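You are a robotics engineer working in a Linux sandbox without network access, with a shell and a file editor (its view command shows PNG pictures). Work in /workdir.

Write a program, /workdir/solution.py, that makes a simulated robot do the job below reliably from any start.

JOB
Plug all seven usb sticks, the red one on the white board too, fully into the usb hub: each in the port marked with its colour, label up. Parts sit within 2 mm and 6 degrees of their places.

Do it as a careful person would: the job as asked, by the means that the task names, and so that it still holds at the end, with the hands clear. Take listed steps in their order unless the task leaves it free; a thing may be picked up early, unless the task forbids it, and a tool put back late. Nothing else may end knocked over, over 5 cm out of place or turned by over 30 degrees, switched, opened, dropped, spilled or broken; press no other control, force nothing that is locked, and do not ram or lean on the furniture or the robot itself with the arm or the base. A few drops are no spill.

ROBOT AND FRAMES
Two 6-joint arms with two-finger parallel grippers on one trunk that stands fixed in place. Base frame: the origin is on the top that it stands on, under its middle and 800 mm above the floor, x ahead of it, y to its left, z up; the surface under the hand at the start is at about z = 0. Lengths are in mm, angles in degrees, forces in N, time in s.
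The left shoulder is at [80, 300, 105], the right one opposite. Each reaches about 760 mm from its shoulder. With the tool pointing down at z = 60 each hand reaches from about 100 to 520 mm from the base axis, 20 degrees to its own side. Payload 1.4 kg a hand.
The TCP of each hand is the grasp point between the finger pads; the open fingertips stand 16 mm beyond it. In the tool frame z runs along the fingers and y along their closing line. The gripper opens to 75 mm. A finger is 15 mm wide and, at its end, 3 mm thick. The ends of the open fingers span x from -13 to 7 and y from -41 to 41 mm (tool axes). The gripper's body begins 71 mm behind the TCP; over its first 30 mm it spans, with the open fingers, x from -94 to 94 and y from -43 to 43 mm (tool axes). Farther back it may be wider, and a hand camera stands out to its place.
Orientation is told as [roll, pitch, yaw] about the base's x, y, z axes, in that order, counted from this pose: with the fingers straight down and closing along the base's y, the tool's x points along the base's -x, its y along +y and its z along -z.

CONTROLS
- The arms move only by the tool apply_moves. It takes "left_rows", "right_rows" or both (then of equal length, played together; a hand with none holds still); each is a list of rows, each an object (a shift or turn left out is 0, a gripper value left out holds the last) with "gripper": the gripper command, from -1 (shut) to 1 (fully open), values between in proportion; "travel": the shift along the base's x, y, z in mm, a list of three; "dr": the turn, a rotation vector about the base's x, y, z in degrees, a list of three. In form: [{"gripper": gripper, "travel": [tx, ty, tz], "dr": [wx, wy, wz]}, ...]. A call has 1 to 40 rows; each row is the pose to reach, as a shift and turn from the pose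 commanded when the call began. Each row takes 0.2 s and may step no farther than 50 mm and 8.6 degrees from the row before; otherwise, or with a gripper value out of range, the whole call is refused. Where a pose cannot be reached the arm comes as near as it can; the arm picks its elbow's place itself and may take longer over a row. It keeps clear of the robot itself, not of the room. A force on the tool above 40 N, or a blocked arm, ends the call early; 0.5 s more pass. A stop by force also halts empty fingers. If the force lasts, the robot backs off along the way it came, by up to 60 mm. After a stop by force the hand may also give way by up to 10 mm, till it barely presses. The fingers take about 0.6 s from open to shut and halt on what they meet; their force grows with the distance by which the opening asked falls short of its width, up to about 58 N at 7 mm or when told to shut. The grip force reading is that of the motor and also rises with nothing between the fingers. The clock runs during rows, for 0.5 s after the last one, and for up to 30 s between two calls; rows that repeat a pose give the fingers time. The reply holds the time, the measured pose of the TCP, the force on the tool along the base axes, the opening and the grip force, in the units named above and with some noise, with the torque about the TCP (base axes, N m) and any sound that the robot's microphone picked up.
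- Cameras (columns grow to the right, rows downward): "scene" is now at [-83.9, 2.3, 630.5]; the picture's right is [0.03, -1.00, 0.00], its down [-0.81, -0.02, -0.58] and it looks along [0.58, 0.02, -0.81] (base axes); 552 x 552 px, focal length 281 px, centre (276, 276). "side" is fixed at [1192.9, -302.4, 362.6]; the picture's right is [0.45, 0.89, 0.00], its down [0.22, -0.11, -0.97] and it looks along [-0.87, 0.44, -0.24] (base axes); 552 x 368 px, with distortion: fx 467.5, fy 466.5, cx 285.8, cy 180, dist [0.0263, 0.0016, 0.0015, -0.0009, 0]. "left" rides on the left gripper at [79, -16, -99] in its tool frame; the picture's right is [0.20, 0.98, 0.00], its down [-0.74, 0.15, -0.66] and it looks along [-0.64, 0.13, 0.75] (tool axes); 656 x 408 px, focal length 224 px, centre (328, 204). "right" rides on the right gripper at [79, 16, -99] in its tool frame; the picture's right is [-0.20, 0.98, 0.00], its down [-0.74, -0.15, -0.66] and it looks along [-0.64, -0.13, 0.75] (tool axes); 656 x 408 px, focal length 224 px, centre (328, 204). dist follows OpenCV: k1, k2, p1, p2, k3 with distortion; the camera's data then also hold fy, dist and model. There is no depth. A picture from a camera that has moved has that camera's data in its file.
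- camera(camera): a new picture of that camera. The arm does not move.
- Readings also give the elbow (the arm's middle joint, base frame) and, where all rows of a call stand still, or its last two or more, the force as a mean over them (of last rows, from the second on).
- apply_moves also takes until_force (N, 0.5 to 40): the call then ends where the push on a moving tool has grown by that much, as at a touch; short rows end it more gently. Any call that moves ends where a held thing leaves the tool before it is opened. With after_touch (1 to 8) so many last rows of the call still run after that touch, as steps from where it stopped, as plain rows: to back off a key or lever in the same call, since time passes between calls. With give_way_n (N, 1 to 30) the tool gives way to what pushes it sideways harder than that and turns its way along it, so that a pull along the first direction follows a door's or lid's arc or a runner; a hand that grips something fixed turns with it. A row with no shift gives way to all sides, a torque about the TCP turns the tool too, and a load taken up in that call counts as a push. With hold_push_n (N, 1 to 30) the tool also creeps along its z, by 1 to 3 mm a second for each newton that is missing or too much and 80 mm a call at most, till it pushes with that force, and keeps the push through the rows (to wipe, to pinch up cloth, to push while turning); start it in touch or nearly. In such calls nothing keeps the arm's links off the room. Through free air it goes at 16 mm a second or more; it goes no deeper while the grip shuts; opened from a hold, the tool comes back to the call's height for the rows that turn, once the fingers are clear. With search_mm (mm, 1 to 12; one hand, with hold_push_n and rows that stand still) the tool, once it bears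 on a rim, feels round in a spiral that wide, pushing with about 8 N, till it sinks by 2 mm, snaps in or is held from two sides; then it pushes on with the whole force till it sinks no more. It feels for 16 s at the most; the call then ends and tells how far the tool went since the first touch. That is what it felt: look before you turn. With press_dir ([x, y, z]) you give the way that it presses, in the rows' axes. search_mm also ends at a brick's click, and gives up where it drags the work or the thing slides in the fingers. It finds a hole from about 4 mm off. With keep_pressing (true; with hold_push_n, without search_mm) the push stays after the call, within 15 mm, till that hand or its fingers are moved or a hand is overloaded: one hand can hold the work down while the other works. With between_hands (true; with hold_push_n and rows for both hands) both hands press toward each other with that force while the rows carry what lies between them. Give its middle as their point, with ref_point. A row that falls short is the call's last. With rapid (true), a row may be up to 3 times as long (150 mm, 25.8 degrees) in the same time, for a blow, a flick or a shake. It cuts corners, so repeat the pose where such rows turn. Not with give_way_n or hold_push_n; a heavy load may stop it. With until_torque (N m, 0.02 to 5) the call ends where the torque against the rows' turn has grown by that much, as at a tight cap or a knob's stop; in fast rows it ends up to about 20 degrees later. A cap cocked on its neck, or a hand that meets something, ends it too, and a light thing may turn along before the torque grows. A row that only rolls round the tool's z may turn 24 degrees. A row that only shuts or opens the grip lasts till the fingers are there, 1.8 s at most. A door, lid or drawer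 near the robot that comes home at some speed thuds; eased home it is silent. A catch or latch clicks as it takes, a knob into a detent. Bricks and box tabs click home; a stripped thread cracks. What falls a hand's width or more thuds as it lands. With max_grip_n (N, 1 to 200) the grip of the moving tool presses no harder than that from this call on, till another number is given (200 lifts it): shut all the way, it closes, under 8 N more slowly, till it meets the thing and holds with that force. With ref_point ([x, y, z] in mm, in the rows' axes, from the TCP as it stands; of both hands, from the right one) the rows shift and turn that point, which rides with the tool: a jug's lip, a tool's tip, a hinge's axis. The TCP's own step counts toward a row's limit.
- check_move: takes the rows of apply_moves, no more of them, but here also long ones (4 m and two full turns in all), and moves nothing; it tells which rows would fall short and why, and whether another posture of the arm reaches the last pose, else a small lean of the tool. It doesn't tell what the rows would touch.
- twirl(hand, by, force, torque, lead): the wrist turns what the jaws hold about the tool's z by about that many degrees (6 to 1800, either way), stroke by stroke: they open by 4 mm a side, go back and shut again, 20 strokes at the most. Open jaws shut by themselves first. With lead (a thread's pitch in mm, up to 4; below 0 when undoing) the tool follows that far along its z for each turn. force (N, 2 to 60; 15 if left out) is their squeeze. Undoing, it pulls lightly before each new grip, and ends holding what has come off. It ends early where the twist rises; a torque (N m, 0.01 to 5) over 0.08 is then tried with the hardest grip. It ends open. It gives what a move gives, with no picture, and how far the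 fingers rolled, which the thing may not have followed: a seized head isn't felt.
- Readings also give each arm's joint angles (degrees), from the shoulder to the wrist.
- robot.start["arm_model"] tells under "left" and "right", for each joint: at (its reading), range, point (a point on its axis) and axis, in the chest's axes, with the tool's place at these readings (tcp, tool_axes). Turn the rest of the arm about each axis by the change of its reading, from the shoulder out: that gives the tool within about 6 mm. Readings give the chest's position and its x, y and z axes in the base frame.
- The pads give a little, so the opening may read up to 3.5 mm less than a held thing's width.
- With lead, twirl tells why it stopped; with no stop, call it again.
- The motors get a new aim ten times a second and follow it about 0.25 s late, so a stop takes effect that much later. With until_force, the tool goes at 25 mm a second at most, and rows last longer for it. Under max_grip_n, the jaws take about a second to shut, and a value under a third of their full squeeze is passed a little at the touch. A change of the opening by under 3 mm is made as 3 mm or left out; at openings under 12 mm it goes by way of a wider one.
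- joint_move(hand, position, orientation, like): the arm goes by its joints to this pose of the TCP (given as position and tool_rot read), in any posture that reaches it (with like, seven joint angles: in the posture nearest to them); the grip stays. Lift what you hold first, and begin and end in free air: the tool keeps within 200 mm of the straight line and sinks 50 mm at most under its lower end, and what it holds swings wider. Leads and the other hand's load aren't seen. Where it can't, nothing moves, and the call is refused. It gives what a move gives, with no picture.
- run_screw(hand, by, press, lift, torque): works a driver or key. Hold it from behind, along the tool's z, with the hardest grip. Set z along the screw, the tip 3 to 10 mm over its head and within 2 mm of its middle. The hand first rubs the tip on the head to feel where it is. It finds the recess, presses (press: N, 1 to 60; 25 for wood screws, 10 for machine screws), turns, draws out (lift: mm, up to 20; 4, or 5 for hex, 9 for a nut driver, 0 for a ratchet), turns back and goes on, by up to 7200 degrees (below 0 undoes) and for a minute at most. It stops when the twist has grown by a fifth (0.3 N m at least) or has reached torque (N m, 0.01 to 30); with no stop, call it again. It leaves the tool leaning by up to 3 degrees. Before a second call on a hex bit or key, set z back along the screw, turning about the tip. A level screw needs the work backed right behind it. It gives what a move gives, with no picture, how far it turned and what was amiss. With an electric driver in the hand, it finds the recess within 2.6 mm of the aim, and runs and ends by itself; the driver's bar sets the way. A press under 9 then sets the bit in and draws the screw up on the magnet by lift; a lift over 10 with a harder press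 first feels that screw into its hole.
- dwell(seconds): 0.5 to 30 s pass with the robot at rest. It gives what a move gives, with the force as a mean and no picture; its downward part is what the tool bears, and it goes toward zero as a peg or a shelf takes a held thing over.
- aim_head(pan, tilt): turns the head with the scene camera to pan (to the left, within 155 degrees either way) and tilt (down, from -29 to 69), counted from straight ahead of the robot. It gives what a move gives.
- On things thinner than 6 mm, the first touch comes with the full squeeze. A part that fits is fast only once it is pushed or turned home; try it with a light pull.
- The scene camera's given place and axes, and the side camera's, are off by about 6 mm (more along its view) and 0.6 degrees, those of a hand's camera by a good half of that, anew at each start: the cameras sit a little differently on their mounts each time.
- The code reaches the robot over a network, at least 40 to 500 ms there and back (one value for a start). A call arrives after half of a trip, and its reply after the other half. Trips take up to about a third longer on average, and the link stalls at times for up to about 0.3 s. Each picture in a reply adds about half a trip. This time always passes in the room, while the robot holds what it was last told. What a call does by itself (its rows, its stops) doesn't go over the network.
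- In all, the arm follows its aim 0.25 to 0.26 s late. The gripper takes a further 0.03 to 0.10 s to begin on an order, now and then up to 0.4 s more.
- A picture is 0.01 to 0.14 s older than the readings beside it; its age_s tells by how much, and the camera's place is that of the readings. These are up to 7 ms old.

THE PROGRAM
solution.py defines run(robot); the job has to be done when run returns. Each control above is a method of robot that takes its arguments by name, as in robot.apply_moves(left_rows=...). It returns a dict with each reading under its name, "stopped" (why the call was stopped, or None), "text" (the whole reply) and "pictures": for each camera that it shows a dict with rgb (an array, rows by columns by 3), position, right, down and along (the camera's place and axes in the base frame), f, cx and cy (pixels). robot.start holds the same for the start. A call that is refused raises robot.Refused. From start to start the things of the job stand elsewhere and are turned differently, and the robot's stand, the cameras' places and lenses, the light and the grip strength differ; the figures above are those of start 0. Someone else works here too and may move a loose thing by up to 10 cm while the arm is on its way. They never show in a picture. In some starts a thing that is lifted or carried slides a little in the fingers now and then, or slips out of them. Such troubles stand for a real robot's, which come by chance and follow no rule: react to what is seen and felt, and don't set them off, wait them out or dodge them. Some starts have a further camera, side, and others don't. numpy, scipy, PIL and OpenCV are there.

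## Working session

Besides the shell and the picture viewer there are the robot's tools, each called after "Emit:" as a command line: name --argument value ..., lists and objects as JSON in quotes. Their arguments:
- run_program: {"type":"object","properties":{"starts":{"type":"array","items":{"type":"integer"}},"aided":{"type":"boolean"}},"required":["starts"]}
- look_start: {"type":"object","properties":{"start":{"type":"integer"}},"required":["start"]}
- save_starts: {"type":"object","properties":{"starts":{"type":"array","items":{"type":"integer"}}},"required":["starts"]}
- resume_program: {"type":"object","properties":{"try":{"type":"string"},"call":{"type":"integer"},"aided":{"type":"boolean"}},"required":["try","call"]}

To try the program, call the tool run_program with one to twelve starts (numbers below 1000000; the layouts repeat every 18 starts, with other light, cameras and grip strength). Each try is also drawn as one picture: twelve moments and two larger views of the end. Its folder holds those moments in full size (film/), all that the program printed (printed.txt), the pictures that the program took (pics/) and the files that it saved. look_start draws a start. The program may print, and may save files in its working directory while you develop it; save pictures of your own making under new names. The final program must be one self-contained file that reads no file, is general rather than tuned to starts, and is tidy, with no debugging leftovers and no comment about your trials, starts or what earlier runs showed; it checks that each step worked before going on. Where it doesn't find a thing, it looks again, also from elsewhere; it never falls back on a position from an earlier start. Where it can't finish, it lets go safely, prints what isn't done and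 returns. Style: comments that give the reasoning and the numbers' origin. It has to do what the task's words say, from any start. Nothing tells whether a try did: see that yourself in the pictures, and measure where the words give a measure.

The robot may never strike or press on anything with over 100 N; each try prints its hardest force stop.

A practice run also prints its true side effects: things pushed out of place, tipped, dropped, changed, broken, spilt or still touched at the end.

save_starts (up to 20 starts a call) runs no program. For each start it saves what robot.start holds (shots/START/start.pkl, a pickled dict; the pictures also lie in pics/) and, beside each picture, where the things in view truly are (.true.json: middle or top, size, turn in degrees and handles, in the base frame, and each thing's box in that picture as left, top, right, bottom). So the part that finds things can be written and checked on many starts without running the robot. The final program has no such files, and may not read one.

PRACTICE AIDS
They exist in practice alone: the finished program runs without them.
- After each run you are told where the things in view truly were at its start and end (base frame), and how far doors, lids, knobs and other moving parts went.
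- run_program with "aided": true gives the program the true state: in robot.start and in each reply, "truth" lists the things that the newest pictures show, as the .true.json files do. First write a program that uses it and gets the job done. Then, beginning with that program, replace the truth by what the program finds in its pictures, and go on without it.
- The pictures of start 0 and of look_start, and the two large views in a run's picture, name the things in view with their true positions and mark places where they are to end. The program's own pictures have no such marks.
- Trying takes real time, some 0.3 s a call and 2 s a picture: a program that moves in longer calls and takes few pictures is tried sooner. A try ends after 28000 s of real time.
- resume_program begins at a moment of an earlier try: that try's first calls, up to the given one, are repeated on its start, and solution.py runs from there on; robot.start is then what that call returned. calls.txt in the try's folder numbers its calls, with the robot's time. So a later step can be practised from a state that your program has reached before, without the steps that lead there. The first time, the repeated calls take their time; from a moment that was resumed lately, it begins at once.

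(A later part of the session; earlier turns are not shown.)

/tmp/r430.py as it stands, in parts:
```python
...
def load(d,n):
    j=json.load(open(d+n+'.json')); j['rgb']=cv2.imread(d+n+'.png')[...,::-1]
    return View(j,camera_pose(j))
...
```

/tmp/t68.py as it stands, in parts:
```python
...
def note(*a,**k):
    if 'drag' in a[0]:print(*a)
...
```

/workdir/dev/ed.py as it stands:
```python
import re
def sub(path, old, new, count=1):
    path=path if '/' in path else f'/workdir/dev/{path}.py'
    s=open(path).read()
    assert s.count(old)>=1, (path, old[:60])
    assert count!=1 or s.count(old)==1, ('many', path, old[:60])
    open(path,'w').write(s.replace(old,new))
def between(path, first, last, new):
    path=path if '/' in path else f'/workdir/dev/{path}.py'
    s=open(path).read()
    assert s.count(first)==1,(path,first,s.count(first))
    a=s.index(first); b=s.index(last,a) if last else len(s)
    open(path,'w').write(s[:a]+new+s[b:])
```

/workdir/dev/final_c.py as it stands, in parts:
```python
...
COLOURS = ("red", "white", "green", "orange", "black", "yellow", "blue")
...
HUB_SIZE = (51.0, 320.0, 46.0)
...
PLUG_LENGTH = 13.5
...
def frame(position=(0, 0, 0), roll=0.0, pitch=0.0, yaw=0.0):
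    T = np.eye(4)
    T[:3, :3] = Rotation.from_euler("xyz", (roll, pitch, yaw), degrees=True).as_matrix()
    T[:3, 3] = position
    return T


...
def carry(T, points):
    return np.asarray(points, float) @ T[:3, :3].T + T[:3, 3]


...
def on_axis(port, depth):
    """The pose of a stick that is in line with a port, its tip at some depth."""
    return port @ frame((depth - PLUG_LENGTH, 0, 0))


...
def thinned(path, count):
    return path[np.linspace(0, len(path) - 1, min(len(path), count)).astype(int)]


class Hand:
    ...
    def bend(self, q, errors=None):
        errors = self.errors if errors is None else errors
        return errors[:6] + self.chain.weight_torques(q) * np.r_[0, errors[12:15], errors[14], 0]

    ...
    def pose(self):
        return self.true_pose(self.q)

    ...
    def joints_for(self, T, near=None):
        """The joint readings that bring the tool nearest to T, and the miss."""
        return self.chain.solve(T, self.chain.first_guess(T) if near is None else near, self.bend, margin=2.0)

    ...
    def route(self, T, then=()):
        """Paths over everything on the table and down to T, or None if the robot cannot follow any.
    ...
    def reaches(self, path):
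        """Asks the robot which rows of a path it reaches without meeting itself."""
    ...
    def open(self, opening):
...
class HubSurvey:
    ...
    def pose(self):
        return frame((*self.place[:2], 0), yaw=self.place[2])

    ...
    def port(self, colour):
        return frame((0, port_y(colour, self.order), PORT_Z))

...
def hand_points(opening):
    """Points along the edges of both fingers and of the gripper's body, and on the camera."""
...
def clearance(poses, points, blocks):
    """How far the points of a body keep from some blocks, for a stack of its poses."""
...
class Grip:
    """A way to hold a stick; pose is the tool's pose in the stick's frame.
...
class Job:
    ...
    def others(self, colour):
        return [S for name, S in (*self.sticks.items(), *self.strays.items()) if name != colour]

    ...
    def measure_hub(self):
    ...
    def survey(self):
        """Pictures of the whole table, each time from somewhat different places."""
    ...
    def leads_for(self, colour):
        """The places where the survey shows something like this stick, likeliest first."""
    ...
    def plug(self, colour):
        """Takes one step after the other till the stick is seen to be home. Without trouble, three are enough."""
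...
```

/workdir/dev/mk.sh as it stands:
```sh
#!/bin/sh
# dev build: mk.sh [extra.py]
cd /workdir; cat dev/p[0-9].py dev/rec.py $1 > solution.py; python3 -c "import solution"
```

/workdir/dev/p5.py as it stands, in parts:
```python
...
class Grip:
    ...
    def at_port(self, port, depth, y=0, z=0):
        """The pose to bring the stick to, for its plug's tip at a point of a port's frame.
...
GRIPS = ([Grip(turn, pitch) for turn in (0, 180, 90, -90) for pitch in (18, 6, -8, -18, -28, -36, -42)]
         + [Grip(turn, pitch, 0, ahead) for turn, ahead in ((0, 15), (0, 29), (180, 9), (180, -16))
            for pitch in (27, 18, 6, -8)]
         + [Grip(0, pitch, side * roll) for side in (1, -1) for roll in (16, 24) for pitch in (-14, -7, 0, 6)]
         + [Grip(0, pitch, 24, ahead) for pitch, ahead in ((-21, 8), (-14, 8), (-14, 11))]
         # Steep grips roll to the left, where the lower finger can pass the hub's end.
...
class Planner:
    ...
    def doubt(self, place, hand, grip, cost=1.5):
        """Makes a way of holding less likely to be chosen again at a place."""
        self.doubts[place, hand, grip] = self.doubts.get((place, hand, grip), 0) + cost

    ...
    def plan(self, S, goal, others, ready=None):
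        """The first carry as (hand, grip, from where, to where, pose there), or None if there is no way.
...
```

```bash
cd /workdir; python3 - <<'E'
import importlib.util,numpy as np,pickle
sp=importlib.util.spec_from_file_location('s','dev/final_c.py'); s=importlib.util.module_from_spec(sp); sp.loader.exec_module(s)
np.set_printoptions(suppress=True,precision=1,linewidth=160)
hub=s.frame((s.HUB_SIZE[0]/2,0,0)),(s.HUB_SIZE[0]/2,s.HUB_SIZE[1]/2,s.HUB_SIZE[2]),0
seat=s.frame((0,138,23))
for a in [(0,0,-31,-1),(0,0,-33.5,-1),(0,3,-33.5,-1),(0,6,-33.5,-1),(0,0,-36,-1),(0,3,-36,-1),(0,0,-38.5,-1),(0,3,-38.5,-1),(0,0,-41,-1),(0,3,-41,-1),(0,0,-36,-4,'push'),(0,4,-36,-4,'push'),(0,0,-41,-4,'push')]:
    g=s.Grip(*a); T=seat@g.pose
    P=s.hand_points(20); W=s.carry(T,P)
    d=[s.clearance(T,p[None],[hub]) for p in P]; i=int(np.argmin(d))
    print(a,'x',g.pose[:3,3],'hub',round(float(min(d)),1),P[i],W[i],'table',round(float(s.clearance(T,P,[s.TABLE])),1))
for r in ('032_start307','032_start325','032_start308'):
    L=pickle.load(open(f'runs/{r}/log.pkl','rb')); st=L[0][2]
    print(r,st['chest position'],st['arm_model']['left']['point'][:2])
    print([l.strip()[:120] for l in open(f'runs/{r}/notes.txt') if 'blocked red' in l])
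E
```

```text
(0, 0, -31, -1) x [-36.    4.3   7.1] hub 1.6 [-34.6  10.  -19.4] [ -1.4 160.8  41.6] table 11.4
(0, 0, -33.5, -1) x [-36.    4.4   6.6] hub 2.0 [-34.6  10.  -19.4] [ -1.4 161.4  40.3] table 10.9
(0, 3, -33.5, -1) x [-35.6   4.5   6.8] hub 0.5 [-34.6  10.  -19.4] [  0.1 160.5  38.9] table 10.9
(0, 6, -33.5, -1) x [-35.1   4.5   6.9] hub -0.5 [-34.6  10.  -19.4] [  1.4 159.5  37.4] table 10.9
(0, 0, -36, -1) x [-36.    4.5   6.2] hub 2.4 [-34.6  10.  -19.4] [ -1.4 162.   39. ] table 10.3
(0, 3, -36, -1) x [-35.6   4.6   6.3] hub 1.0 [-34.6  10.  -19.4] [  0.1 161.   37.6] table 10.3
(0, 0, -38.5, -1) x [-36.    4.5   5.7] hub 2.8 [-34.6  10.  -19.4] [ -1.4 162.5  37.7] table 9.8
(0, 3, -38.5, -1) x [-35.6   4.6   5.8] hub 1.4 [-34.6  10.  -19.4] [  0.1 161.4  36.4] table 9.8
(0, 0, -41, -1) x [-36.    4.6   5.3] hub 3.2 [-34.6  10.  -19.4] [ -1.4 162.9  36.4] table 9.3
(0, 3, -41, -1) x [-35.6   4.7   5.4] hub 1.8 [-34.6  10.  -19.4] [  0.1 161.8  35.1] table 9.3
(0, 0, -36, -4, 'push') x [-39.    5.4   7.4] hub 5.2 [-37.7  10.  -23.1] [ -1.3 165.1  43.2] table 11.5
(0, 4, -36, -4, 'push') x [-38.4   5.5   7.5] hub 2.9 [-34.6  10.  -19.4] [ -2.5 161.5  38.4] table 11.5
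(0, 0, -41, -4, 'push') x [-39.    5.6   6.4] hub 5.8 [-34.6  10.  -19.4] [ -4.4 163.9  37.5] table 10.5
032_start307 [-0.1, 0.2, 104.9] [[60.0, 300.0, -40.9], [80.0, 299.8, 0.0]]
['59   192    blocked red left (0, -8, 0)', '59   192    blocked red left (0, 6, 0)', '59   192    blocked red left (0, -18, 0)', '59   192    blocked red left (0, -28, 0)', '59   192    blocked red left (0, -36, 0)', '59   192    blocked red left (0, -7, -16)', '59   192    blocked red left (0, -7, 16)', '59   192    blocked red left (0, -42, 0)', '59   192    blocked red left (0, -14, -16)', '59   192    blocked red left (0, -7, -24)', '59   192    blocked red left (0, -14, 16)', '59   192    blocked red left (0, -14, -24)', '59   192    blocked red left (0, 0, -16)', '59   192    blocked red left (0, -14, 24)', '59   192    blocked red left (0, -7, 24)', '59   192    blocked red left (0, 0, 16)', '59   192    blocked red left (0, 0, -24)', '59   192    blocked red left (0, 0, -31, -1)', '59   192    blocked red left (0, -14, 31)', '59   192    blocked red left (0, 6, -16)', '59   192    blocked red left (0, -7, 31)', '59   192    blocked red left (0, 6, 16)']
032_start325 [0.2, 0.0, 105.2] [[60.0, 300.0, -40.9], [80.0, 299.8, 0.0]]
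['60   201    blocked red left (0, -8, 0)', '60   201    blocked red left (0, 6, 0)', '60   201    blocked red left (0, -18, 0)', '60   201    blocked red left (0, -28, 0)', '60   201    blocked red left (0, -36, 0)', '60   201    blocked red left (0, -7, -16)', '60   201    blocked red left (0, -7, 16)', '60   201    blocked red left (0, -42, 0)', '60   201    blocked red left (0, -14, -16)', '60   201    blocked red left (0, -7, -24)', '60   201    blocked red left (0, -14, 16)', '60   201    blocked red left (0, -14, -24)', '60   201    blocked red left (0, 0, -16)', '60   201    blocked red left (0, -14, 24)', '60   201    blocked red left (0, -7, 24)', '60   201    blocked red left (0, 0, 16)', '60   201    blocked red left (0, 0, -24)']
032_start308 [-0.1, 0.0, 104.9] [[60.0, 300.0, -40.9], [80.0, 299.8, 0.0]]
['86   291    blocked red left (0, -8, 0)', '86   291    blocked red left (0, 6, 0)', '86   291    blocked red left (0, -18, 0)', '86   291    blocked red left (0, -28, 0)', '86   291    blocked red left (0, -7, -16)', '86   291    blocked red left (0, -7, 16)', '86   291    blocked red left (0, -36, 0)', '86   291    blocked red left (0, -14, -16)', '86   291    blocked red left (0, -7, -24)', '86   291    blocked red left (0, -14, 16)', '86   291    blocked red left (0, -42, 0)', '86   291    blocked red left (0, 0, -16)', '86   291    blocked red left (0, -14, -24)', '86   291    blocked red left (0, -14, 24)', '86   291    blocked red left (0, -7, 24)', '86   291    blocked red left (0, 0, 16)', '86   291    blocked red left (0, 0, -24)', '86   291    blocked red left (0, 0, -31, -1)', '86   291    blocked red left (0, -14, 31)', '86   291    blocked red left (0, 6, -16)', '86   291    blocked red left (0, -7, 31)', '86   291    blocked red left (0, 6, 16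)', '86   291    blocked red left (0, 0, -33.5, -1)', '86   291    blocked red left (0, 3, -31, -1)', '86   291    blocked red left (0, 6, -24)', '86   291    blocked red left (0, 0, 24)', '86   291    blocked red left (0, 3, -33.5, -1)', '86   291    blocked red left (0, -8, 0, 15)', '86   291    blocked red left (0, 6, -31, -1)', '86   291    blocked red left (0, 0, -36, -1)']
```

```bash
cd /workdir; for d in runs/*; do n=${d##*start}; m=$((n % 18)); if [ $m = 1 -o $m = 2 -o $m = 14 ] && [ -f $d/notes.txt ] && grep -q "pushed red" $d/notes.txt; then echo "$d L$m $(grep 'cal left' $d/notes.txt | head -1 | cut -c21-52) | $(grep -E 'red left .* to red' $d/notes.txt | tail -1| cut -c21-45) | $(grep 'pushed red' $d/notes.txt | tail -1 | cut -c25-) | $(grep 'depth red' $d/notes.txt | tail -1 | sed 's/.*(\[//')"; fi; done | tail -32
```

```text
runs/019_start1 L1 7 [-1.5  0.  -0.4  0.3 -0.5  1.9 | (0, 0, -42) to red | 23 15.3 11.4 [-14.1  -4.3  -3.4] | 12. , -0. , -0.5,  0.8,  1.3, -0.6]))
runs/022_start109 L1 7 [-1.  -0.  -0.4  0.3 -0.6  2.  | (0, 0, -37) to red | 23 15.4 [-13.9  -0.6  -2.6] | 11.8,  0. , -0.4,  0.7,  1.3,  0.3]))
runs/022_start110 L2 7 [-1.2  0.1 -1.  -1.7 -0.6 -1.8 | (0, 6, -42) to red | 28 14.8 [-18.1  -2.3  -4. ] | 12.2, -0.2, -0.2,  0.4,  0.6, -0.6]))
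runs/026_start140 L14 7 [-0.   0.3 -1.2 -0.8  0.5 -0.1 | (0, 6, -38) to red | 18.0 [10.   4.4  1.9] [-1.6  1.8  5.3] |   4.6,   0.3,   1.1,   0.2, -15.5,   0.2]))
runs/027_start128 L2 7 [-0.2  0.1 -0.9 -1.7 -0.7 -1.7 | (0, 6, -33.5) to red | 20.0 [10.8  2.8 -1.4] [0.2 0.7 0.1] | 11.3,  0.1, -0.4,  0.4,  0.3, -1.3]))
runs/027_start140 L14 7 [-0.1  0.5 -1.1 -0.8  0.5 -0.2 | (0, 6, -31) to red | 18.0 [13.6  1.5  0.5] [-1.   2.7  2.3] | 12.4,  0.6, -0.6,  0. ,  0.8, -0.1]))
runs/027_start145 L1 7 [-1.   0.2 -0.7  0.4 -0.6  2.2 | (0, 0, -31) to red | 18.0 [12.7  1.3  1.8] [-3.6  0.6 -1.8] | 12.4, -0.2, -0.3, -0.2,  0.2, -3.1]))
runs/027_start146 L2 7 [-1.1  0.4 -1.1 -1.6 -0.6 -1.8 | (0, 6, -33.5) to red | 20.0 [ 7.9  2.9 -2.4] [-1.   1.2  0.4] |  6.3, -0.2, -0.4,  0. ,  0.8, -2.3]))
runs/027_start163 L1 7 [-0.8 -0.1 -0.4  0.4 -0.4  2.2 | (0, 0, -31) to red | 18.0 [12.8  2.2  1.8] [-0.1  2.7  1.6] | 12.8, -0. , -0.5, -0.1, -0.4, -2.7]))
runs/027_start164 L2 7 [-1.2 -0.  -0.6 -1.7 -0.5 -1.9 | (0, 6, -33.5) to red | 20.0 [12.9  1.9 -1.9] [1.1 1.4 0.3] | 12.4, -0.2, -0.5,  0.5,  0.3, -2.8]))
runs/029_start176 L14 7 [-0.6  0.1 -0.9 -0.8  0.5 -0.1 | (0, 3, -33.5, -1) to red | 18.0 [14.   2.4  0.2] [-1.2  4.6  2. ] | 12.5,  0.2, -0.2,  0.1,  0.1, -0.4]))
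runs/029_start181 L1 7 [-1.7 -0.  -0.5  0.3 -0.5  2.  | (0, 0, -33.5, -1) to red | 18.0 [13.   0.8  1. ] [-3.2 -0.1 -0.4] | 12.4,  0.1, -0.3, -0.4,  0.4, -1.2]))
runs/029_start194 L14 7 [-1.2  0.  -0.7 -0.9  0.5 -0.3 | (0, 3, -33.5, -1) to red | 18.0 [12.5  0.9  0.6] [-1.3 -1.2 -4.1] | 12.3,  0.4, -0.3, -0.9,  0.6, -0.6]))
runs/029_start200 L2 7 [-0.3  0.  -0.9 -1.7 -0.5 -1.9 | (0, 6, -33.5, -1) to red | 18.0 [12.6  1.2  0.9] [0.8 4.4 1.4] | 12.2,  0.4, -0.5, -0.4,  0.9, -0.2]))
runs/030_start212 L14 7 [ 0.3  0.4 -1.1 -0.8  0.5  0.1 | (0, 6, -31, -1) to red | 20.0 [12.3 -0.3  0.3] [0.5 1.8 0.1] | 12.2, -0.1, -0.3,  0.2,  0.5, -1.5]))
runs/030_start218 L2 7 [-0.2 -0.  -0.9 -1.7 -0.6 -1.8 | (0, 3, -36, -1) to red | 18.0 [12.5  0.5  0.4] [-4.  -1.4 -2.6] | 12.6,  0.2, -0.4,  0.4,  0.2, -0.2]))
runs/031_start302 L14 7 [-1.7  0.3 -1.1 -0.8  0.6 -0.2 | (0, 6, -33.5, -1) to red | 18.0 [11.   0.5  0.6] [ 1.3  2.3 -0.9] | 11.3,  0.2, -0.4, -0.2,  1. , -0.3]))
runs/032_start307 L1 7 [-0.9  0.1 -0.5  0.3 -0.6  2.4 | (0, 0, -33.5, -1) to red | 18.0 [13.6  2.8  2.7] [0.6 5.5 5.8] | 13.1, -0.3,  0.2, -0.3, -1.6, -2.5]))
runs/032_start308 L2 7 [-1.9  0.1 -0.8 -1.7 -0.7 -1.9 | (0, 6, -33.5, -1) to red | 18.0 [12.8  0.2  0.7] [-2.4  1.7 -1. ] | 12.4,  0.3, -0.4,  0.5,  0.4, -0.3]))
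runs/032_start320 L14 7 [-0.3  0.4 -1.2 -0.8  0.6 -0.  | (0, 6, -31, -1) to red | 20.0 [12.  -0.1  0.1] [ 0.1 -0.1  0. ] | 12.2, -0.1, -0.4,  0.4,  0.8, -1.3]))
runs/032_start325 L1 7 [-1.8  0.  -0.4  0.4 -0.5  2.1 | (0, 0, -31, -1) to red | 18.0 [13.5  1.7  2.2] [2.6 3.7 2. ] | 12.8, -0.3, -0.3, -0.6, -0.1, -2.8]))
runs/032_start326 L2 7 [-1.2 -0.1 -0.9 -1.7 -0.7 -1.9 | (0, 6, -33.5, -1) to red | 18.0 [12.1  1.1  0.8] [ 0.7  2.  -0.3] | 12.2,  0.5, -0.5, -0. ,  1. ,  0.5]))
runs/032_start338 L14 7 [-0.2  0.2 -1.1 -0.8  0.5  0.  | (0, 3, -33.5, -1) to red | 18.0 [14.3  2.8  1.5] [-0.7  1.7  0.1] | 12.6,  0.1,  0. , -0.4, -0.4, -1.5]))
runs/036_start464 L14 7 [-0.9  0.4 -1.3 -0.7  0.6  0.1 | (0, 3, -33.5, -1) to red | 18.0 [13.1  0.2  0.9] [-3.5  2.9 -3.3] | 12.4,  0.4, -0.3,  0.4,  0.2, -0.2]))
```

```bash
cd /workdir; python3 - <<'E'
import sys; sys.path.insert(0,'dev')
from ed import sub
sub('p5',"""                    self.reachable.add((names[node], way))
""","""                    self.reachable.add((names[node], way))
                    if names[node] == goal and self.grazes(*self.ways[way], poses[node]):
                        note("   grazes", names[node], self.ways[way][0].side, self.ways[way][1].name, quiet=True)  # DEV
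                        self.doubt(goal, *self.ways[way], 0.6)
                        break
""")
sub('p5',"""    def in_reach(self, hand, grip, sticks, push=0):
""","""    @staticmethod
    def grazes(hand, grip, port):
        \"\"\"Whether the camera would touch the arm's foot at a port, which leaves the stick askew in it.

        The robot keeps its readings clear of itself, so it is asked about the true angles as well.
        Its own margin is about 2 mm.
        \"\"\"
        q = hand.joints_for(on_axis(port, PLUG_LENGTH + 2) @ grip.pose)[0]
        true = np.clip(q + hand.bend(q), hand.chain.low + 1, hand.chain.high - 1)
        return hand.route(grip.at_port(port, -7) @ grip.pose, [true]) is None

    def in_reach(self, hand, grip, sticks, push=0):
""")
E
cat > dev/e41.py <<'E'
# dev: only the red stick; also lists from which depth on the steep grips are clear, by readings and truly
def _run(self):
    self.measure_hub(); self.survey()
    for colour in COLOURS:
        if self.leads_for(colour): self.sticks[colour] = self.leads[colour].pop(0)
    hand = self.hands[0]; port = self.hub.pose @ self.hub.port('red')
    if port[1, 3] > 300 and port[0, 3] > 190:
        for grip in GRIPS:
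            if -39 < grip.roll < -30 and grip.use == 'carry':
                ds = np.arange(26, 5, -1.0)
                q = hand.joints_for(np.array([on_axis(port, d) @ grip.pose for d in ds]))[0]
                r = hand.route(on_axis(port, 26) @ grip.pose)
                if r is None: note('map', grip.name, 'no route', quiet=True); continue
                lead = thinned(np.vstack(r), 16); out = []
                for p in (q, q + hand.bend(q)):
                    ok = hand.reaches(np.vstack([lead, p]))[len(lead):]
                    out.append(float(ds[ok].min()) if ok.any() else None)
                note('map', grip.name, out, quiet=True)
    self.plug('red')
    for c in ('white', 'green'):
        self.planner.plan(self.sticks[c], c, self.others(c))
Job.run = _run
E
sh dev/mk.sh dev/e41.py; python3 - <<'E'
import json
for s in range(18):
    try:
        d=json.load(open(f'/workdir/shots/{s}/pics/000_scene.true.json'))
        print(s,[t['centre'] for t in d if t['name']=='bench scale'],end='; ')
    except Exception as e: print(s,e)
E
```

```text
0 string indices must be integers, not 'str'
1 string indices must be integers, not 'str'
2 string indices must be integers, not 'str'
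3 string indices must be integers, not 'str'
4 string indices must be integers, not 'str'
5 string indices must be integers, not 'str'
6 string indices must be integers, not 'str'
7 string indices must be integers, not 'str'
8 string indices must be integers, not 'str'
9 string indices must be integers, not 'str'
10 string indices must be integers, not 'str'
11 string indices must be integers, not 'str'
12 string indices must be integers, not 'str'
13 string indices must be integers, not 'str'
14 string indices must be integers, not 'str'
15 string indices must be integers, not 'str'
16 string indices must be integers, not 'str'
17 string indices must be integers, not 'str'
```

Emit:
run_program --starts '[523,541,559,524,536,535,538,539]' --aided true

```text
start 523: the program ran to its end; ended at 966 s after 688 calls; force stops 0; side effects: none; picture: runs/038_start523/film.png
truly, at the start (base frame, mm): usb stick middle [605.0, 405.0, 17.0], turned -91.0 degrees; usb stick middle [387.0, 324.0, 4.0], turned 91.0 degrees; usb stick middle [257.0, -89.0, 4.0], turned 80.0 degrees; usb stick middle [313.0, -28.0, 4.0], turned 69.0 degrees; usb stick middle [277.0, -186.0, 4.0], turned -177.0 degrees; usb stick middle [411.0, 19.0, 4.0], turned -180.0 degrees; usb stick middle [367.0, -160.0, 4.0], turned 84.0 degrees; camera target plate middle [456.0, 332.0, 14.0], turned -93.0 degrees; bench scale middle [375.0, -350.0, 9.0], turned -90.0 degrees; crimp pin middle [354.0, 344.0, 3.0], turned -59.0 degrees; copier power key middle [540.0, -316.0, 46.0], slid to -0.0 (shut 0.0, open 2.0); copier copy key middle [540.0, -360.0, 46.0], slid to -0.0 (shut 0.0, open 2.0); dowel pin middle [366.0, 141.0, 29.0], turned -90.0 degrees; bench scale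 tare button middle [289.0, -405.0, 19.0], slid to -0.0 (shut 0.0, open 2.0); dowel pin middle [314.0, 141.0, 29.0], turned -90.0 degrees; pin stand middle [340.0, 115.0, 9.0], turned -90.0 degrees
truly, at the end (base frame, mm): usb stick middle [193.0, 319.0, 23.0], turned 177.0 degrees; usb stick middle [387.0, 324.0, 4.0], turned 91.0 degrees; usb stick middle [257.0, -89.0, 4.0], turned 80.0 degrees; usb stick middle [313.0, -28.0, 4.0], turned 69.0 degrees; usb stick middle [277.0, -186.0, 4.0], turned -177.0 degrees; usb stick middle [411.0, 19.0, 4.0], turned -180.0 degrees; usb stick middle [367.0, -160.0, 4.0], turned 84.0 degrees; bench scale middle [375.0, -350.0, 9.0], turned -90.0 degrees; camera target plate middle [456.0, 332.0, 14.0], turned -93.0 degrees; copier check key middle [540.0, -400.0, 46.0], slid to -0.0 (shut 0.0, open 2.0); steel parts dish middle [340.0, -540.0, 21.0], turned -90.0 degrees; copier erase key middle [540.0, -440.0, 46.0], slid to -0.0 (shut 0.0, open 2.0); red test lead middle [345.0, 544.0, 3.0]; copier copy key middle [540.0, -360.0, 46.0], slid to -0.0 (shut 0.0, open 2.0); copier power key middle [540.0, -316.0, 46.0], slid to -0.0 (shut 0.0, open 2.0); stick copier middle [580.0, -380.0, 23.0], turned -90.0 degrees
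truly, parts that move: copier power key slides from 0 (shut) to 2 (open) mm: -0 at the start, -0 to -0 on the way, -0 at the end; copier copy key slides from 0 (shut) to 2 (open) mm: -0 at the start, -0 to -0 on the way, -0 at the end; bench scale tare button slides from 0 (shut) to 2 (open) mm: -0 at the start, -0 to -0 on the way, -0 at the end; copier check key slides from 0 (shut) to 2 (open) mm: -0 at the start, -0 to -0 on the way, -0 at the end; copier erase key slides from 0 (shut) to 2 (open) mm: -0 at the start, -0 to -0 on the way, -0 at the end; pendant reverse key slides from 0 (shut) to 2 (open) mm: -0 at the start, -0 to -0 on the way, -0 at the end; pendant minus key slides from 0 (shut) to 2 (open) mm: -0 at the start, -0 to -0 on the way, -0 at the end
115 !! red left (0, 3, -33.5, -1) red the stick has slipped
The red stick needs another go: the stick has slipped
117 !! trouble red stopped in row 8 (left hand): the held thing left the tool; the commanded pose is now
The red stick needs another go: stopped in row 8 (left hand): the held thing left the tool; the commanded pose is now the measured one
122 !! lost red it is not where it seemed to be
The red stick needs another go: it is not where it seemed to be
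The red stick needs another go: it is not where it seemed to be
The red stick needs another go: stopped in row 1 (left hand): the held thing left the tool; the commanded pose is now the measured one
The red stick needs another go: the plug does not find the port
Not plugged in: white, green, orange, black, yellow, blue
{'re': 12.0}
real 1940 cpu 359 sim 966 loud 10

start 541: the program ran to its end; ended at 366 s after 279 calls; force stops 0; side effects: none; picture: runs/038_start541/film.png
truly, at the start (base frame, mm): usb stick middle [605.0, 405.0, 17.0], turned -91.0 degrees; usb stick middle [387.0, 324.0, 4.0], turned 91.0 degrees; usb stick middle [257.0, -89.0, 4.0], turned 80.0 degrees; usb stick middle [313.0, -28.0, 4.0], turned 69.0 degrees; usb stick middle [277.0, -186.0, 4.0], turned -177.0 degrees; usb stick middle [411.0, 19.0, 4.0], turned -180.0 degrees; usb stick middle [367.0, -160.0, 4.0], turned 84.0 degrees; camera target plate middle [456.0, 332.0, 14.0], turned -93.0 degrees; bench scale middle [375.0, -350.0, 9.0], turned -90.0 degrees; crimp pin middle [354.0, 344.0, 3.0], turned -59.0 degrees; copier power key middle [540.0, -316.0, 46.0], slid to -0.0 (shut 0.0, open 2.0); copier copy key middle [540.0, -360.0, 46.0], slid to -0.0 (shut 0.0, open 2.0); dowel pin middle [366.0, 141.0, 29.0], turned -90.0 degrees; bench scale tare button middle [289.0, -405.0, 19.0], slid to -0.0 (shut 0.0, open 2.0); dowel pin middle [314.0, 141.0, 29.0], turned -90.0 degrees; pin stand middle [340.0, 115.0, 9.0], turned -90.0 degrees
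truly, at the end (base frame, mm): usb stick middle [193.0, 318.0, 23.0], turned -179.0 degrees; usb stick middle [387.0, 324.0, 4.0], turned 91.0 degrees; usb stick middle [257.0, -89.0, 4.0], turned 80.0 degrees; usb stick middle [313.0, -28.0, 4.0], turned 69.0 degrees; usb stick middle [277.0, -186.0, 4.0], turned -177.0 degrees; usb stick middle [411.0, 19.0, 4.0], turned -180.0 degrees; usb stick middle [367.0, -160.0, 4.0], turned 84.0 degrees; bench scale middle [375.0, -350.0, 9.0], turned -90.0 degrees; bench scale tare button middle [289.0, -405.0, 19.0], slid to -0.0 (shut 0.0, open 2.0); crimp pin middle [354.0, 344.0, 3.0], turned -59.0 degrees; camera target plate middle [456.0, 332.0, 14.0], turned -93.0 degrees; copier check key middle [540.0, -400.0, 46.0], slid to -0.0 (shut 0.0, open 2.0); copier erase key middle [540.0, -440.0, 46.0], slid to -0.0 (shut 0.0, open 2.0); steel parts dish middle [340.0, -540.0, 21.0], turned -90.0 degrees; red test lead middle [345.0, 544.0, 3.0]; copier copy key middle [540.0, -360.0, 46.0], slid to -0.0 (shut 0.0, open 2.0)
truly, parts that move: copier power key slides from 0 (shut) to 2 (open) mm: -0 at the start, -0 to -0 on the way, -0 at the end; copier copy key slides from 0 (shut) to 2 (open) mm: -0 at the start, -0 to -0 on the way, -0 at the end; bench scale tare button slides from 0 (shut) to 2 (open) mm: -0 at the start, -0 to -0 on the way, -0 at the end; copier check key slides from 0 (shut) to 2 (open) mm: -0 at the start, -0 to -0 on the way, -0 at the end; copier erase key slides from 0 (shut) to 2 (open) mm: -0 at the start, -0 to -0 on the way, -0 at the end; pendant reverse key slides from 0 (shut) to 2 (open) mm: -0 at the start, -0 to -0 on the way, -0 at the end
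Not plugged in: white, green, orange, black, yellow, blue
{'re': 12.0}
real 1105 cpu 212 sim 366 loud 0

start 559: the program ran to its end; ended at 430 s after 278 calls; force stops 0; side effects: none; picture: runs/038_start559/film.png
truly, at the start (base frame, mm): usb stick middle [605.0, 405.0, 17.0], turned -91.0 degrees; usb stick middle [387.0, 324.0, 4.0], turned 91.0 degrees; usb stick middle [257.0, -89.0, 4.0], turned 80.0 degrees; usb stick middle [313.0, -28.0, 4.0], turned 69.0 degrees; usb stick middle [277.0, -186.0, 4.0], turned -177.0 degrees; usb stick middle [411.0, 19.0, 4.0], turned -180.0 degrees; usb stick middle [367.0, -160.0, 4.0], turned 84.0 degrees; camera target plate middle [456.0, 332.0, 14.0], turned -93.0 degrees; bench scale middle [375.0, -350.0, 9.0], turned -90.0 degrees; crimp pin middle [354.0, 344.0, 3.0], turned -59.0 degrees; copier power key middle [540.0, -316.0, 46.0], slid to -0.0 (shut 0.0, open 2.0); copier copy key middle [540.0, -360.0, 46.0], slid to -0.0 (shut 0.0, open 2.0); dowel pin middle [366.0, 141.0, 29.0], turned -90.0 degrees; bench scale tare button middle [289.0, -405.0, 19.0], slid to -0.0 (shut 0.0, open 2.0); copier check key middle [540.0, -400.0, 46.0], slid to -0.0 (shut 0.0, open 2.0); dowel pin middle [314.0, 141.0, 29.0], turned -90.0 degrees
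truly, at the end (base frame, mm): usb stick middle [193.0, 318.0, 23.0], turned 180.0 degrees; usb stick middle [387.0, 324.0, 4.0], turned 91.0 degrees; usb stick middle [257.0, -89.0, 4.0], turned 80.0 degrees; usb stick middle [313.0, -28.0, 4.0], turned 69.0 degrees; usb stick middle [277.0, -186.0, 4.0], turned -177.0 degrees; usb stick middle [411.0, 19.0, 4.0], turned -180.0 degrees; usb stick middle [367.0, -160.0, 4.0], turned 84.0 degrees; bench scale middle [375.0, -350.0, 9.0], turned -90.0 degrees; bench scale tare button middle [289.0, -405.0, 19.0], slid to -0.0 (shut 0.0, open 2.0); crimp pin middle [354.0, 344.0, 3.0], turned -59.0 degrees; camera target plate middle [456.0, 332.0, 14.0], turned -93.0 degrees; copier check key middle [540.0, -400.0, 46.0], slid to -0.0 (shut 0.0, open 2.0); steel parts dish middle [340.0, -540.0, 21.0], turned -90.0 degrees; copier erase key middle [540.0, -440.0, 46.0], slid to -0.0 (shut 0.0, open 2.0); red test lead middle [345.0, 544.0, 3.0]; copier copy key middle [540.0, -360.0, 46.0], slid to -0.0 (shut 0.0, open 2.0)
truly, parts that move: copier power key slides from 0 (shut) to 2 (open) mm: -0 at the start, -0 to -0 on the way, -0 at the end; copier copy key slides from 0 (shut) to 2 (open) mm: -0 at the start, -0 to -0 on the way, -0 at the end; bench scale tare button slides from 0 (shut) to 2 (open) mm: -0 at the start, -0 to -0 on the way, -0 at the end; copier check key slides from 0 (shut) to 2 (open) mm: -0 at the start, -0 to -0 on the way, -0 at the end; copier erase key slides from 0 (shut) to 2 (open) mm: -0 at the start, -0 to -0 on the way, -0 at the end; pendant reverse key slides from 0 (shut) to 2 (open) mm: -0 at the start, -0 to -0 on the way, -0 at the end
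Not plugged in: white, green, orange, black, yellow, blue
{'re': 12.0}
real 1156 cpu 213 sim 430 loud 0

start 524: the program ran to its end; ended at 955 s after 581 calls; force stops 0; side effects: none; picture: runs/038_start524/film.png
truly, at the start (base frame, mm): usb stick middle [621.0, 393.0, 17.0], turned -89.0 degrees; usb stick middle [317.0, 23.0, 4.0], turned -10.0 degrees; usb stick middle [81.0, -123.0, 4.0], turned 73.0 degrees; usb stick middle [159.0, -11.0, 4.0], turned 115.0 degrees; usb stick middle [137.0, -240.0, 4.0], turned 170.0 degrees; usb stick middle [420.0, -91.0, 4.0], turned 120.0 degrees; usb stick middle [424.0, 24.0, 4.0], turned -175.0 degrees; bench scale middle [375.0, -350.0, 9.0], turned -90.0 degrees; camera target plate middle [474.0, 314.0, 14.0], turned -91.0 degrees; crimp pin middle [354.0, 344.0, 3.0], turned -59.0 degrees; copier power key middle [540.0, -316.0, 46.0], slid to -0.0 (shut 0.0, open 2.0); copier copy key middle [540.0, -360.0, 46.0], slid to -0.0 (shut 0.0, open 2.0); dowel pin middle [366.0, 141.0, 29.0], turned -90.0 degrees; bench scale tare button middle [289.0, -405.0, 19.0], slid to -0.0 (shut 0.0, open 2.0); dowel pin middle [314.0, 141.0, 29.0], turned -90.0 degrees; pin stand middle [340.0, 115.0, 9.0], turned -90.0 degrees
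truly, at the end (base frame, mm): usb stick middle [282.0, 52.0, 4.0], turned -98.0 degrees; usb stick middle [318.0, 27.0, 4.0], turned -15.0 degrees; usb stick middle [81.0, -123.0, 4.0], turned 73.0 degrees; usb stick middle [162.0, -22.0, 4.0], turned 106.0 degrees; usb stick middle [137.0, -240.0, 4.0], turned 170.0 degrees; usb stick middle [420.0, -91.0, 4.0], turned 120.0 degrees; usb stick middle [424.0, 24.0, 4.0], turned -175.0 degrees; bench scale middle [375.0, -350.0, 9.0], turned -90.0 degrees; bench scale tare button middle [289.0, -405.0, 19.0], slid to -0.0 (shut 0.0, open 2.0); crimp pin middle [354.0, 344.0, 3.0], turned -59.0 degrees; red test lead middle [345.0, 544.0, 3.0]; copier check key middle [540.0, -400.0, 46.0], slid to -0.0 (shut 0.0, open 2.0); copier erase key middle [540.0, -440.0, 46.0], slid to -0.0 (shut 0.0, open 2.0); copier copy key middle [540.0, -360.0, 46.0], slid to -0.0 (shut 0.0, open 2.0); steel parts dish middle [340.0, -540.0, 21.0], turned -90.0 degrees; camera target plate middle [475.0, 314.0, 13.0], turned -91.0 degrees
truly, parts that move: copier power key slides from 0 (shut) to 2 (open) mm: -0 at the start, -0 to -0 on the way, -0 at the end; copier copy key slides from 0 (shut) to 2 (open) mm: -0 at the start, -0 to -0 on the way, -0 at the end; bench scale tare button slides from 0 (shut) to 2 (open) mm: -0 at the start, -0 to -0 on the way, -0 at the end; copier check key slides from 0 (shut) to 2 (open) mm: -0 at the start, -0 to -0 on the way, -0 at the end; copier erase key slides from 0 (shut) to 2 (open) mm: -0 at the start, -0 to -0 on the way, -0 at the end; pendant reverse key slides from 0 (shut) to 2 (open) mm: -0 at the start, -0 to -0 on the way, -0 at the end; pendant minus key slides from 0 (shut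) to 2 (open) mm: -0 at the start, -0 to -0 on the way, -0 at the end; pendant stop key slides from 0 (shut) to 2 (open) mm: -0 at the start, -0 to -0 on the way, -0 at the end
97 !! red left (0, 6, -33.5, -1) red stopped in row 30 (left hand): the held thing left the tool; the c
The red stick needs another go: stopped in row 30 (left hand): the held thing left the tool; the commanded pose is now the measured one
123 !! lost red it is not where it seemed to be
The red stick needs another go: it is not where it seemed to be
125 !! lost red it is not where it seemed to be
The red stick needs another go: it is not where it seemed to be
The red stick needs another go: stopped in row 16 (left hand): the held thing left the tool; the commanded pose is now the measured one
The red stick needs another go: the fingers find no ground
The red stick needs another go: the hand does not get to its place
Not plugged in: red, white, green, orange, black, yellow, blue
{}
real 1795 cpu 339 sim 952 loud 6

start 536: the program ran to its end; ended at 425 s after 282 calls; force stops 0; side effects: none; picture: runs/038_start536/film.png
truly, at the start (base frame, mm): usb stick middle [647.0, 389.0, 17.0], turned -91.0 degrees; usb stick middle [181.0, -177.0, 4.0], turned 43.0 degrees; usb stick middle [433.0, -155.0, 4.0], turned -98.0 degrees; usb stick middle [171.0, -86.0, 4.0], turned 70.0 degrees; usb stick middle [386.0, 258.0, 4.0], turned 25.0 degrees; usb stick middle [430.0, -12.0, 4.0], turned -19.0 degrees; usb stick middle [322.0, -92.0, 4.0], turned -123.0 degrees; bench scale middle [375.0, -350.0, 9.0], turned -90.0 degrees; crimp pin middle [354.0, 344.0, 3.0], turned -59.0 degrees; camera target plate middle [498.0, 316.0, 14.0], turned -93.0 degrees; copier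 power key middle [540.0, -316.0, 46.0], slid to -0.0 (shut 0.0, open 2.0); copier copy key middle [540.0, -360.0, 46.0], slid to -0.0 (shut 0.0, open 2.0); dowel pin middle [366.0, 141.0, 29.0], turned -90.0 degrees; bench scale tare button middle [289.0, -405.0, 19.0], slid to -0.0 (shut 0.0, open 2.0); copier check key middle [540.0, -400.0, 46.0], slid to -0.0 (shut 0.0, open 2.0); dowel pin middle [314.0, 141.0, 29.0], turned -90.0 degrees
truly, at the end (base frame, mm): usb stick middle [193.0, 318.0, 23.0], turned 180.0 degrees; usb stick middle [181.0, -177.0, 4.0], turned 43.0 degrees; usb stick middle [433.0, -155.0, 4.0], turned -98.0 degrees; usb stick middle [171.0, -86.0, 4.0], turned 70.0 degrees; usb stick middle [386.0, 258.0, 4.0], turned 25.0 degrees; usb stick middle [430.0, -12.0, 4.0], turned -19.0 degrees; usb stick middle [322.0, -92.0, 4.0], turned -123.0 degrees; bench scale middle [375.0, -350.0, 9.0], turned -90.0 degrees; crimp pin middle [354.0, 344.0, 3.0], turned -59.0 degrees; bench scale tare button middle [289.0, -405.0, 19.0], slid to -0.0 (shut 0.0, open 2.0); copier check key middle [540.0, -400.0, 46.0], slid to -0.0 (shut 0.0, open 2.0); red test lead middle [345.0, 544.0, 3.0]; copier erase key middle [540.0, -440.0, 46.0], slid to -0.0 (shut 0.0, open 2.0); copier copy key middle [540.0, -360.0, 46.0], slid to -0.0 (shut 0.0, open 2.0); steel parts dish middle [340.0, -540.0, 21.0], turned -90.0 degrees; copier power key middle [540.0, -316.0, 46.0], slid to -0.0 (shut 0.0, open 2.0)
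truly, parts that move: copier power key slides from 0 (shut) to 2 (open) mm: -0 at the start, -0 to -0 on the way, -0 at the end; copier copy key slides from 0 (shut) to 2 (open) mm: -0 at the start, -0 to -0 on the way, -0 at the end; bench scale tare button slides from 0 (shut) to 2 (open) mm: -0 at the start, -0 to -0 on the way, -0 at the end; copier check key slides from 0 (shut) to 2 (open) mm: -0 at the start, -0 to -0 on the way, -0 at the end; copier erase key slides from 0 (shut) to 2 (open) mm: -0 at the start, -0 to -0 on the way, -0 at the end; pendant reverse key slides from 0 (shut) to 2 (open) mm: -0 at the start, -0 to -0 on the way, -0 at the end; pendant minus key slides from 0 (shut) to 2 (open) mm: -0 at the start, -0 to -0 on the way, -0 at the end; pendant run key slides from 0 (shut) to 2 (open) mm: -0 at the start, -0 to -0 on the way, -0 at the end
Not plugged in: white, green, orange, black, yellow, blue
{'re': 12.5}
real 1149 cpu 210 sim 425 loud 0

start 535: the program ran to its end; ended at 399 s after 204 calls; force stops 0; side effects: none; picture: runs/038_start535/film.png
truly, at the start (base frame, mm): usb stick middle [550.0, 373.0, 17.0], turned -86.0 degrees; usb stick middle [338.0, 163.0, 4.0], turned -177.0 degrees; usb stick middle [380.0, -285.0, 4.0], turned 152.0 degrees; usb stick middle [336.0, -161.0, 4.0], turned -124.0 degrees; usb stick middle [102.0, -62.0, 4.0], turned 90.0 degrees; usb stick middle [309.0, -80.0, 4.0], turned 68.0 degrees; usb stick middle [71.0, -163.0, 4.0], turned 158.0 degrees; camera target plate middle [408.0, 287.0, 14.0], turned -88.0 degrees; copier copy key middle [490.0, -460.0, 46.0], slid to -0.0 (shut 0.0, open 2.0); bench scale middle [325.0, -450.0, 9.0], turned -90.0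 degrees; red test lead middle [295.0, 444.0, 3.0]; white plastic board middle [539.0, 429.0, 6.0], turned -87.0 degrees; copier check key middle [490.0, -500.0, 46.0], slid to -0.0 (shut 0.0, open 2.0); pendant reverse key middle [540.0, 117.0, 26.0], slid to -0.0 (shut 0.0, open 2.0); stick copier middle [530.0, -480.0, 23.0], turned -90.0 degrees; pendant power key middle [542.0, 93.0, 26.0], slid to -0.0 (shut 0.0, open 2.0)
truly, at the end (base frame, mm): usb stick middle [143.0, 217.0, 23.0], turned -178.0 degrees; usb stick middle [338.0, 163.0, 4.0], turned -177.0 degrees; usb stick middle [380.0, -285.0, 4.0], turned 152.0 degrees; usb stick middle [336.0, -161.0, 4.0], turned -124.0 degrees; usb stick middle [102.0, -62.0, 4.0], turned 90.0 degrees; usb stick middle [309.0, -80.0, 4.0], turned 68.0 degrees; usb stick middle [71.0, -163.0, 4.0], turned 158.0 degrees; copier power key middle [490.0, -416.0, 46.0], slid to -0.0 (shut 0.0, open 2.0); bench scale middle [325.0, -450.0, 9.0], turned -90.0 degrees; copier copy key middle [490.0, -460.0, 46.0], slid to -0.0 (shut 0.0, open 2.0); red test lead middle [295.0, 444.0, 3.0]; camera target plate middle [408.0, 287.0, 14.0], turned -88.0 degrees; stick copier middle [530.0, -480.0, 23.0], turned -90.0 degrees; bench scale tare button middle [239.0, -505.0, 19.0], slid to -0.0 (shut 0.0, open 2.0); white plastic board middle [539.0, 429.0, 6.0], turned -87.0 degrees; steel parts dish middle [290.0, -640.0, 21.0], turned -90.0 degrees
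truly, parts that move: copier copy key slides from 0 (shut) to 2 (open) mm: -0 at the start, -0 to -0 on the way, -0 at the end; copier check key slides from 0 (shut) to 2 (open) mm: -0 at the start, -0 to -0 on the way, -0 at the end; pendant reverse key slides from 0 (shut) to 2 (open) mm: -0 at the start, -0 to -0 on the way, -0 at the end; pendant power key slides from 0 (shut) to 2 (open) mm: -0 at the start, -0 to -0 on the way, -0 at the end; copier power key slides from 0 (shut) to 2 (open) mm: -0 at the start, -0 to -0 on the way, -0 at the end; copier erase key slides from 0 (shut) to 2 (open) mm: -0 at the start, -0 to -0 on the way, -0 at the end; bench scale tare button slides from 0 (shut) to 2 (open) mm: -0 at the start, -0 to -0 on the way, -0 at the end; pendant stop key slides from 0 (shut) to 2 (open) mm: -0 at the start, -0 to -0 on the way, -0 at the end
30    cal skipped right -70.0 there is no way for the arm
Not plugged in: white, green, orange, black, yellow, blue
{'re': 11.9}
real 1127 cpu 215 sim 398 loud 1

start 538: the program ran to its end; ended at 408 s after 201 calls; force stops 0; side effects: none; picture: runs/038_start538/film.png
truly, at the start (base frame, mm): usb stick middle [623.0, 301.0, 17.0], turned -80.0 degrees; usb stick middle [246.0, -249.0, 4.0], turned 45.0 degrees; usb stick middle [371.0, -104.0, 4.0], turned 92.0 degrees; usb stick middle [364.0, 183.0, 4.0], turned -92.0 degrees; usb stick middle [334.0, -197.0, 4.0], turned 44.0 degrees; usb stick middle [162.0, -304.0, 4.0], turned -71.0 degrees; usb stick middle [400.0, -290.0, 4.0], turned 97.0 degrees; crimp pin middle [354.0, 244.0, 3.0], turned -59.0 degrees; camera target plate middle [491.0, 200.0, 14.0], turned -82.0 degrees; bench scale middle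 [375.0, -450.0, 9.0], turned -90.0 degrees; red test lead middle [345.0, 444.0, 3.0]; white plastic board middle [606.0, 355.0, 6.0], turned -81.0 degrees; bench scale tare button middle [289.0, -505.0, 19.0], slid to -0.0 (shut 0.0, open 2.0); copier check key middle [540.0, -500.0, 46.0], slid to -0.0 (shut 0.0, open 2.0); dowel pin middle [366.0, 41.0, 29.0], turned -90.0 degrees; stick copier middle [580.0, -480.0, 23.0], turned -90.0 degrees
truly, at the end (base frame, mm): usb stick middle [193.0, 218.0, 23.0], turned -180.0 degrees; usb stick middle [246.0, -249.0, 4.0], turned 45.0 degrees; usb stick middle [371.0, -104.0, 4.0], turned 92.0 degrees; usb stick middle [364.0, 183.0, 4.0], turned -92.0 degrees; usb stick middle [334.0, -197.0, 4.0], turned 44.0 degrees; usb stick middle [162.0, -304.0, 4.0], turned -71.0 degrees; usb stick middle [400.0, -290.0, 4.0], turned 97.0 degrees; bench scale middle [375.0, -450.0, 9.0], turned -90.0 degrees; red test lead middle [345.0, 444.0, 3.0]; bench scale tare button middle [289.0, -505.0, 19.0], slid to -0.0 (shut 0.0, open 2.0); copier power key middle [540.0, -416.0, 46.0], slid to -0.0 (shut 0.0, open 2.0); copier copy key middle [540.0, -460.0, 46.0], slid to -0.0 (shut 0.0, open 2.0); crimp pin middle [354.0, 244.0, 3.0], turned -59.0 degrees; copier check key middle [540.0, -500.0, 46.0], slid to -0.0 (shut 0.0, open 2.0); stick copier middle [580.0, -480.0, 23.0], turned -90.0 degrees; steel parts dish middle [340.0, -640.0, 21.0], turned -90.0 degrees
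truly, parts that move: bench scale tare button slides from 0 (shut) to 2 (open) mm: -0 at the start, -0 to -0 on the way, -0 at the end; copier check key slides from 0 (shut) to 2 (open) mm: -0 at the start, -0 to -0 on the way, -0 at the end; copier power key slides from 0 (shut) to 2 (open) mm: -0 at the start, -0 to -0 on the way, -0 at the end; copier copy key slides from 0 (shut) to 2 (open) mm: -0 at the start, -0 to -0 on the way, -0 at the end; copier erase key slides from 0 (shut) to 2 (open) mm: -0 at the start, -0 to -0 on the way, -0 at the end; pendant reverse key slides from 0 (shut) to 2 (open) mm: -0 at the start, -0 to -0 on the way, -0 at the end; pendant minus key slides from 0 (shut) to 2 (open) mm: -0 at the start, -0 to -0 on the way, -0 at the end; pendant stop key slides from 0 (shut) to 2 (open) mm: -0 at the start, -0 to -0 on the way, -0 at the end
Not plugged in: white, green, orange, black, yellow, blue
{'re': 11.9}
real 1097 cpu 209 sim 408 loud 0

start 539: the program ran to its end; ended at 455 s after 223 calls; force stops 0; side effects: none; picture: runs/038_start539/film.png
truly, at the start (base frame, mm): usb stick middle [630.0, 318.0, 17.0], turned -93.0 degrees; usb stick middle [327.0, 139.0, 4.0], turned 57.0 degrees; usb stick middle [119.0, -78.0, 4.0], turned -132.0 degrees; usb stick middle [146.0, -344.0, 4.0], turned -64.0 degrees; usb stick middle [219.0, -209.0, 4.0], turned -120.0 degrees; usb stick middle [364.0, -225.0, 4.0], turned 99.0 degrees; usb stick middle [362.0, -111.0, 4.0], turned 12.0 degrees; crimp pin middle [354.0, 244.0, 3.0], turned -59.0 degrees; camera target plate middle [479.0, 250.0, 14.0], turned -95.0 degrees; bench scale middle [375.0, -450.0, 9.0], turned -90.0 degrees; red test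 lead middle [345.0, 444.0, 3.0]; copier power key middle [540.0, -416.0, 46.0], slid to -0.0 (shut 0.0, open 2.0); copier copy key middle [540.0, -460.0, 46.0], slid to -0.0 (shut 0.0, open 2.0); bench scale tare button middle [289.0, -505.0, 19.0], slid to -0.0 (shut 0.0, open 2.0); copier check key middle [540.0, -500.0, 46.0], slid to -0.0 (shut 0.0, open 2.0); white plastic board middle [627.0, 375.0, 6.0], turned -94.0 degrees
truly, at the end (base frame, mm): usb stick middle [193.0, 218.0, 23.0], turned -180.0 degrees; usb stick middle [327.0, 139.0, 4.0], turned 57.0 degrees; usb stick middle [119.0, -78.0, 4.0], turned -132.0 degrees; usb stick middle [146.0, -344.0, 4.0], turned -64.0 degrees; usb stick middle [219.0, -209.0, 4.0], turned -120.0 degrees; usb stick middle [364.0, -225.0, 4.0], turned 99.0 degrees; usb stick middle [362.0, -111.0, 4.0], turned 12.0 degrees; bench scale middle [375.0, -450.0, 9.0], turned -90.0 degrees; red test lead middle [345.0, 444.0, 3.0]; bench scale tare button middle [289.0, -505.0, 19.0], slid to -0.0 (shut 0.0, open 2.0); crimp pin middle [354.0, 244.0, 3.0], turned -59.0 degrees; copier power key middle [540.0, -416.0, 46.0], slid to -0.0 (shut 0.0, open 2.0); camera target plate middle [479.0, 250.0, 14.0], turned -95.0 degrees; copier copy key middle [540.0, -460.0, 46.0], slid to -0.0 (shut 0.0, open 2.0); copier check key middle [540.0, -500.0, 46.0], slid to -0.0 (shut 0.0, open 2.0); copier erase key middle [540.0, -540.0, 46.0], slid to -0.0 (shut 0.0, open 2.0)
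truly, parts that move: copier power key slides from 0 (shut) to 2 (open) mm: -0 at the start, -0 to -0 on the way, -0 at the end; copier copy key slides from 0 (shut) to 2 (open) mm: -0 at the start, -0 to -0 on the way, -0 at the end; bench scale tare button slides from 0 (shut) to 2 (open) mm: -0 at the start, -0 to -0 on the way, -0 at the end; copier check key slides from 0 (shut) to 2 (open) mm: -0 at the start, -0 to -0 on the way, -0 at the end; copier erase key slides from 0 (shut) to 2 (open) mm: -0 at the start, -0 to -0 on the way, -0 at the end; pendant reverse key slides from 0 (shut) to 2 (open) mm: -0 at the start, -0 to -0 on the way, -0 at the end; pendant minus key slides from 0 (shut) to 2 (open) mm: -0 at the start, -0 to -0 on the way, -0 at the end; pendant stop key slides from 0 (shut) to 2 (open) mm: -0 at the start, -0 to -0 on the way, -0 at the end
67 !! red left (-90, -28, 0) 24 it is no longer under the hand
The red stick needs another go: it is no longer under the hand
Not plugged in: white, green, orange, black, yellow, blue
{'re': 11.5}
real 1155 cpu 210 sim 453 loud 1
```

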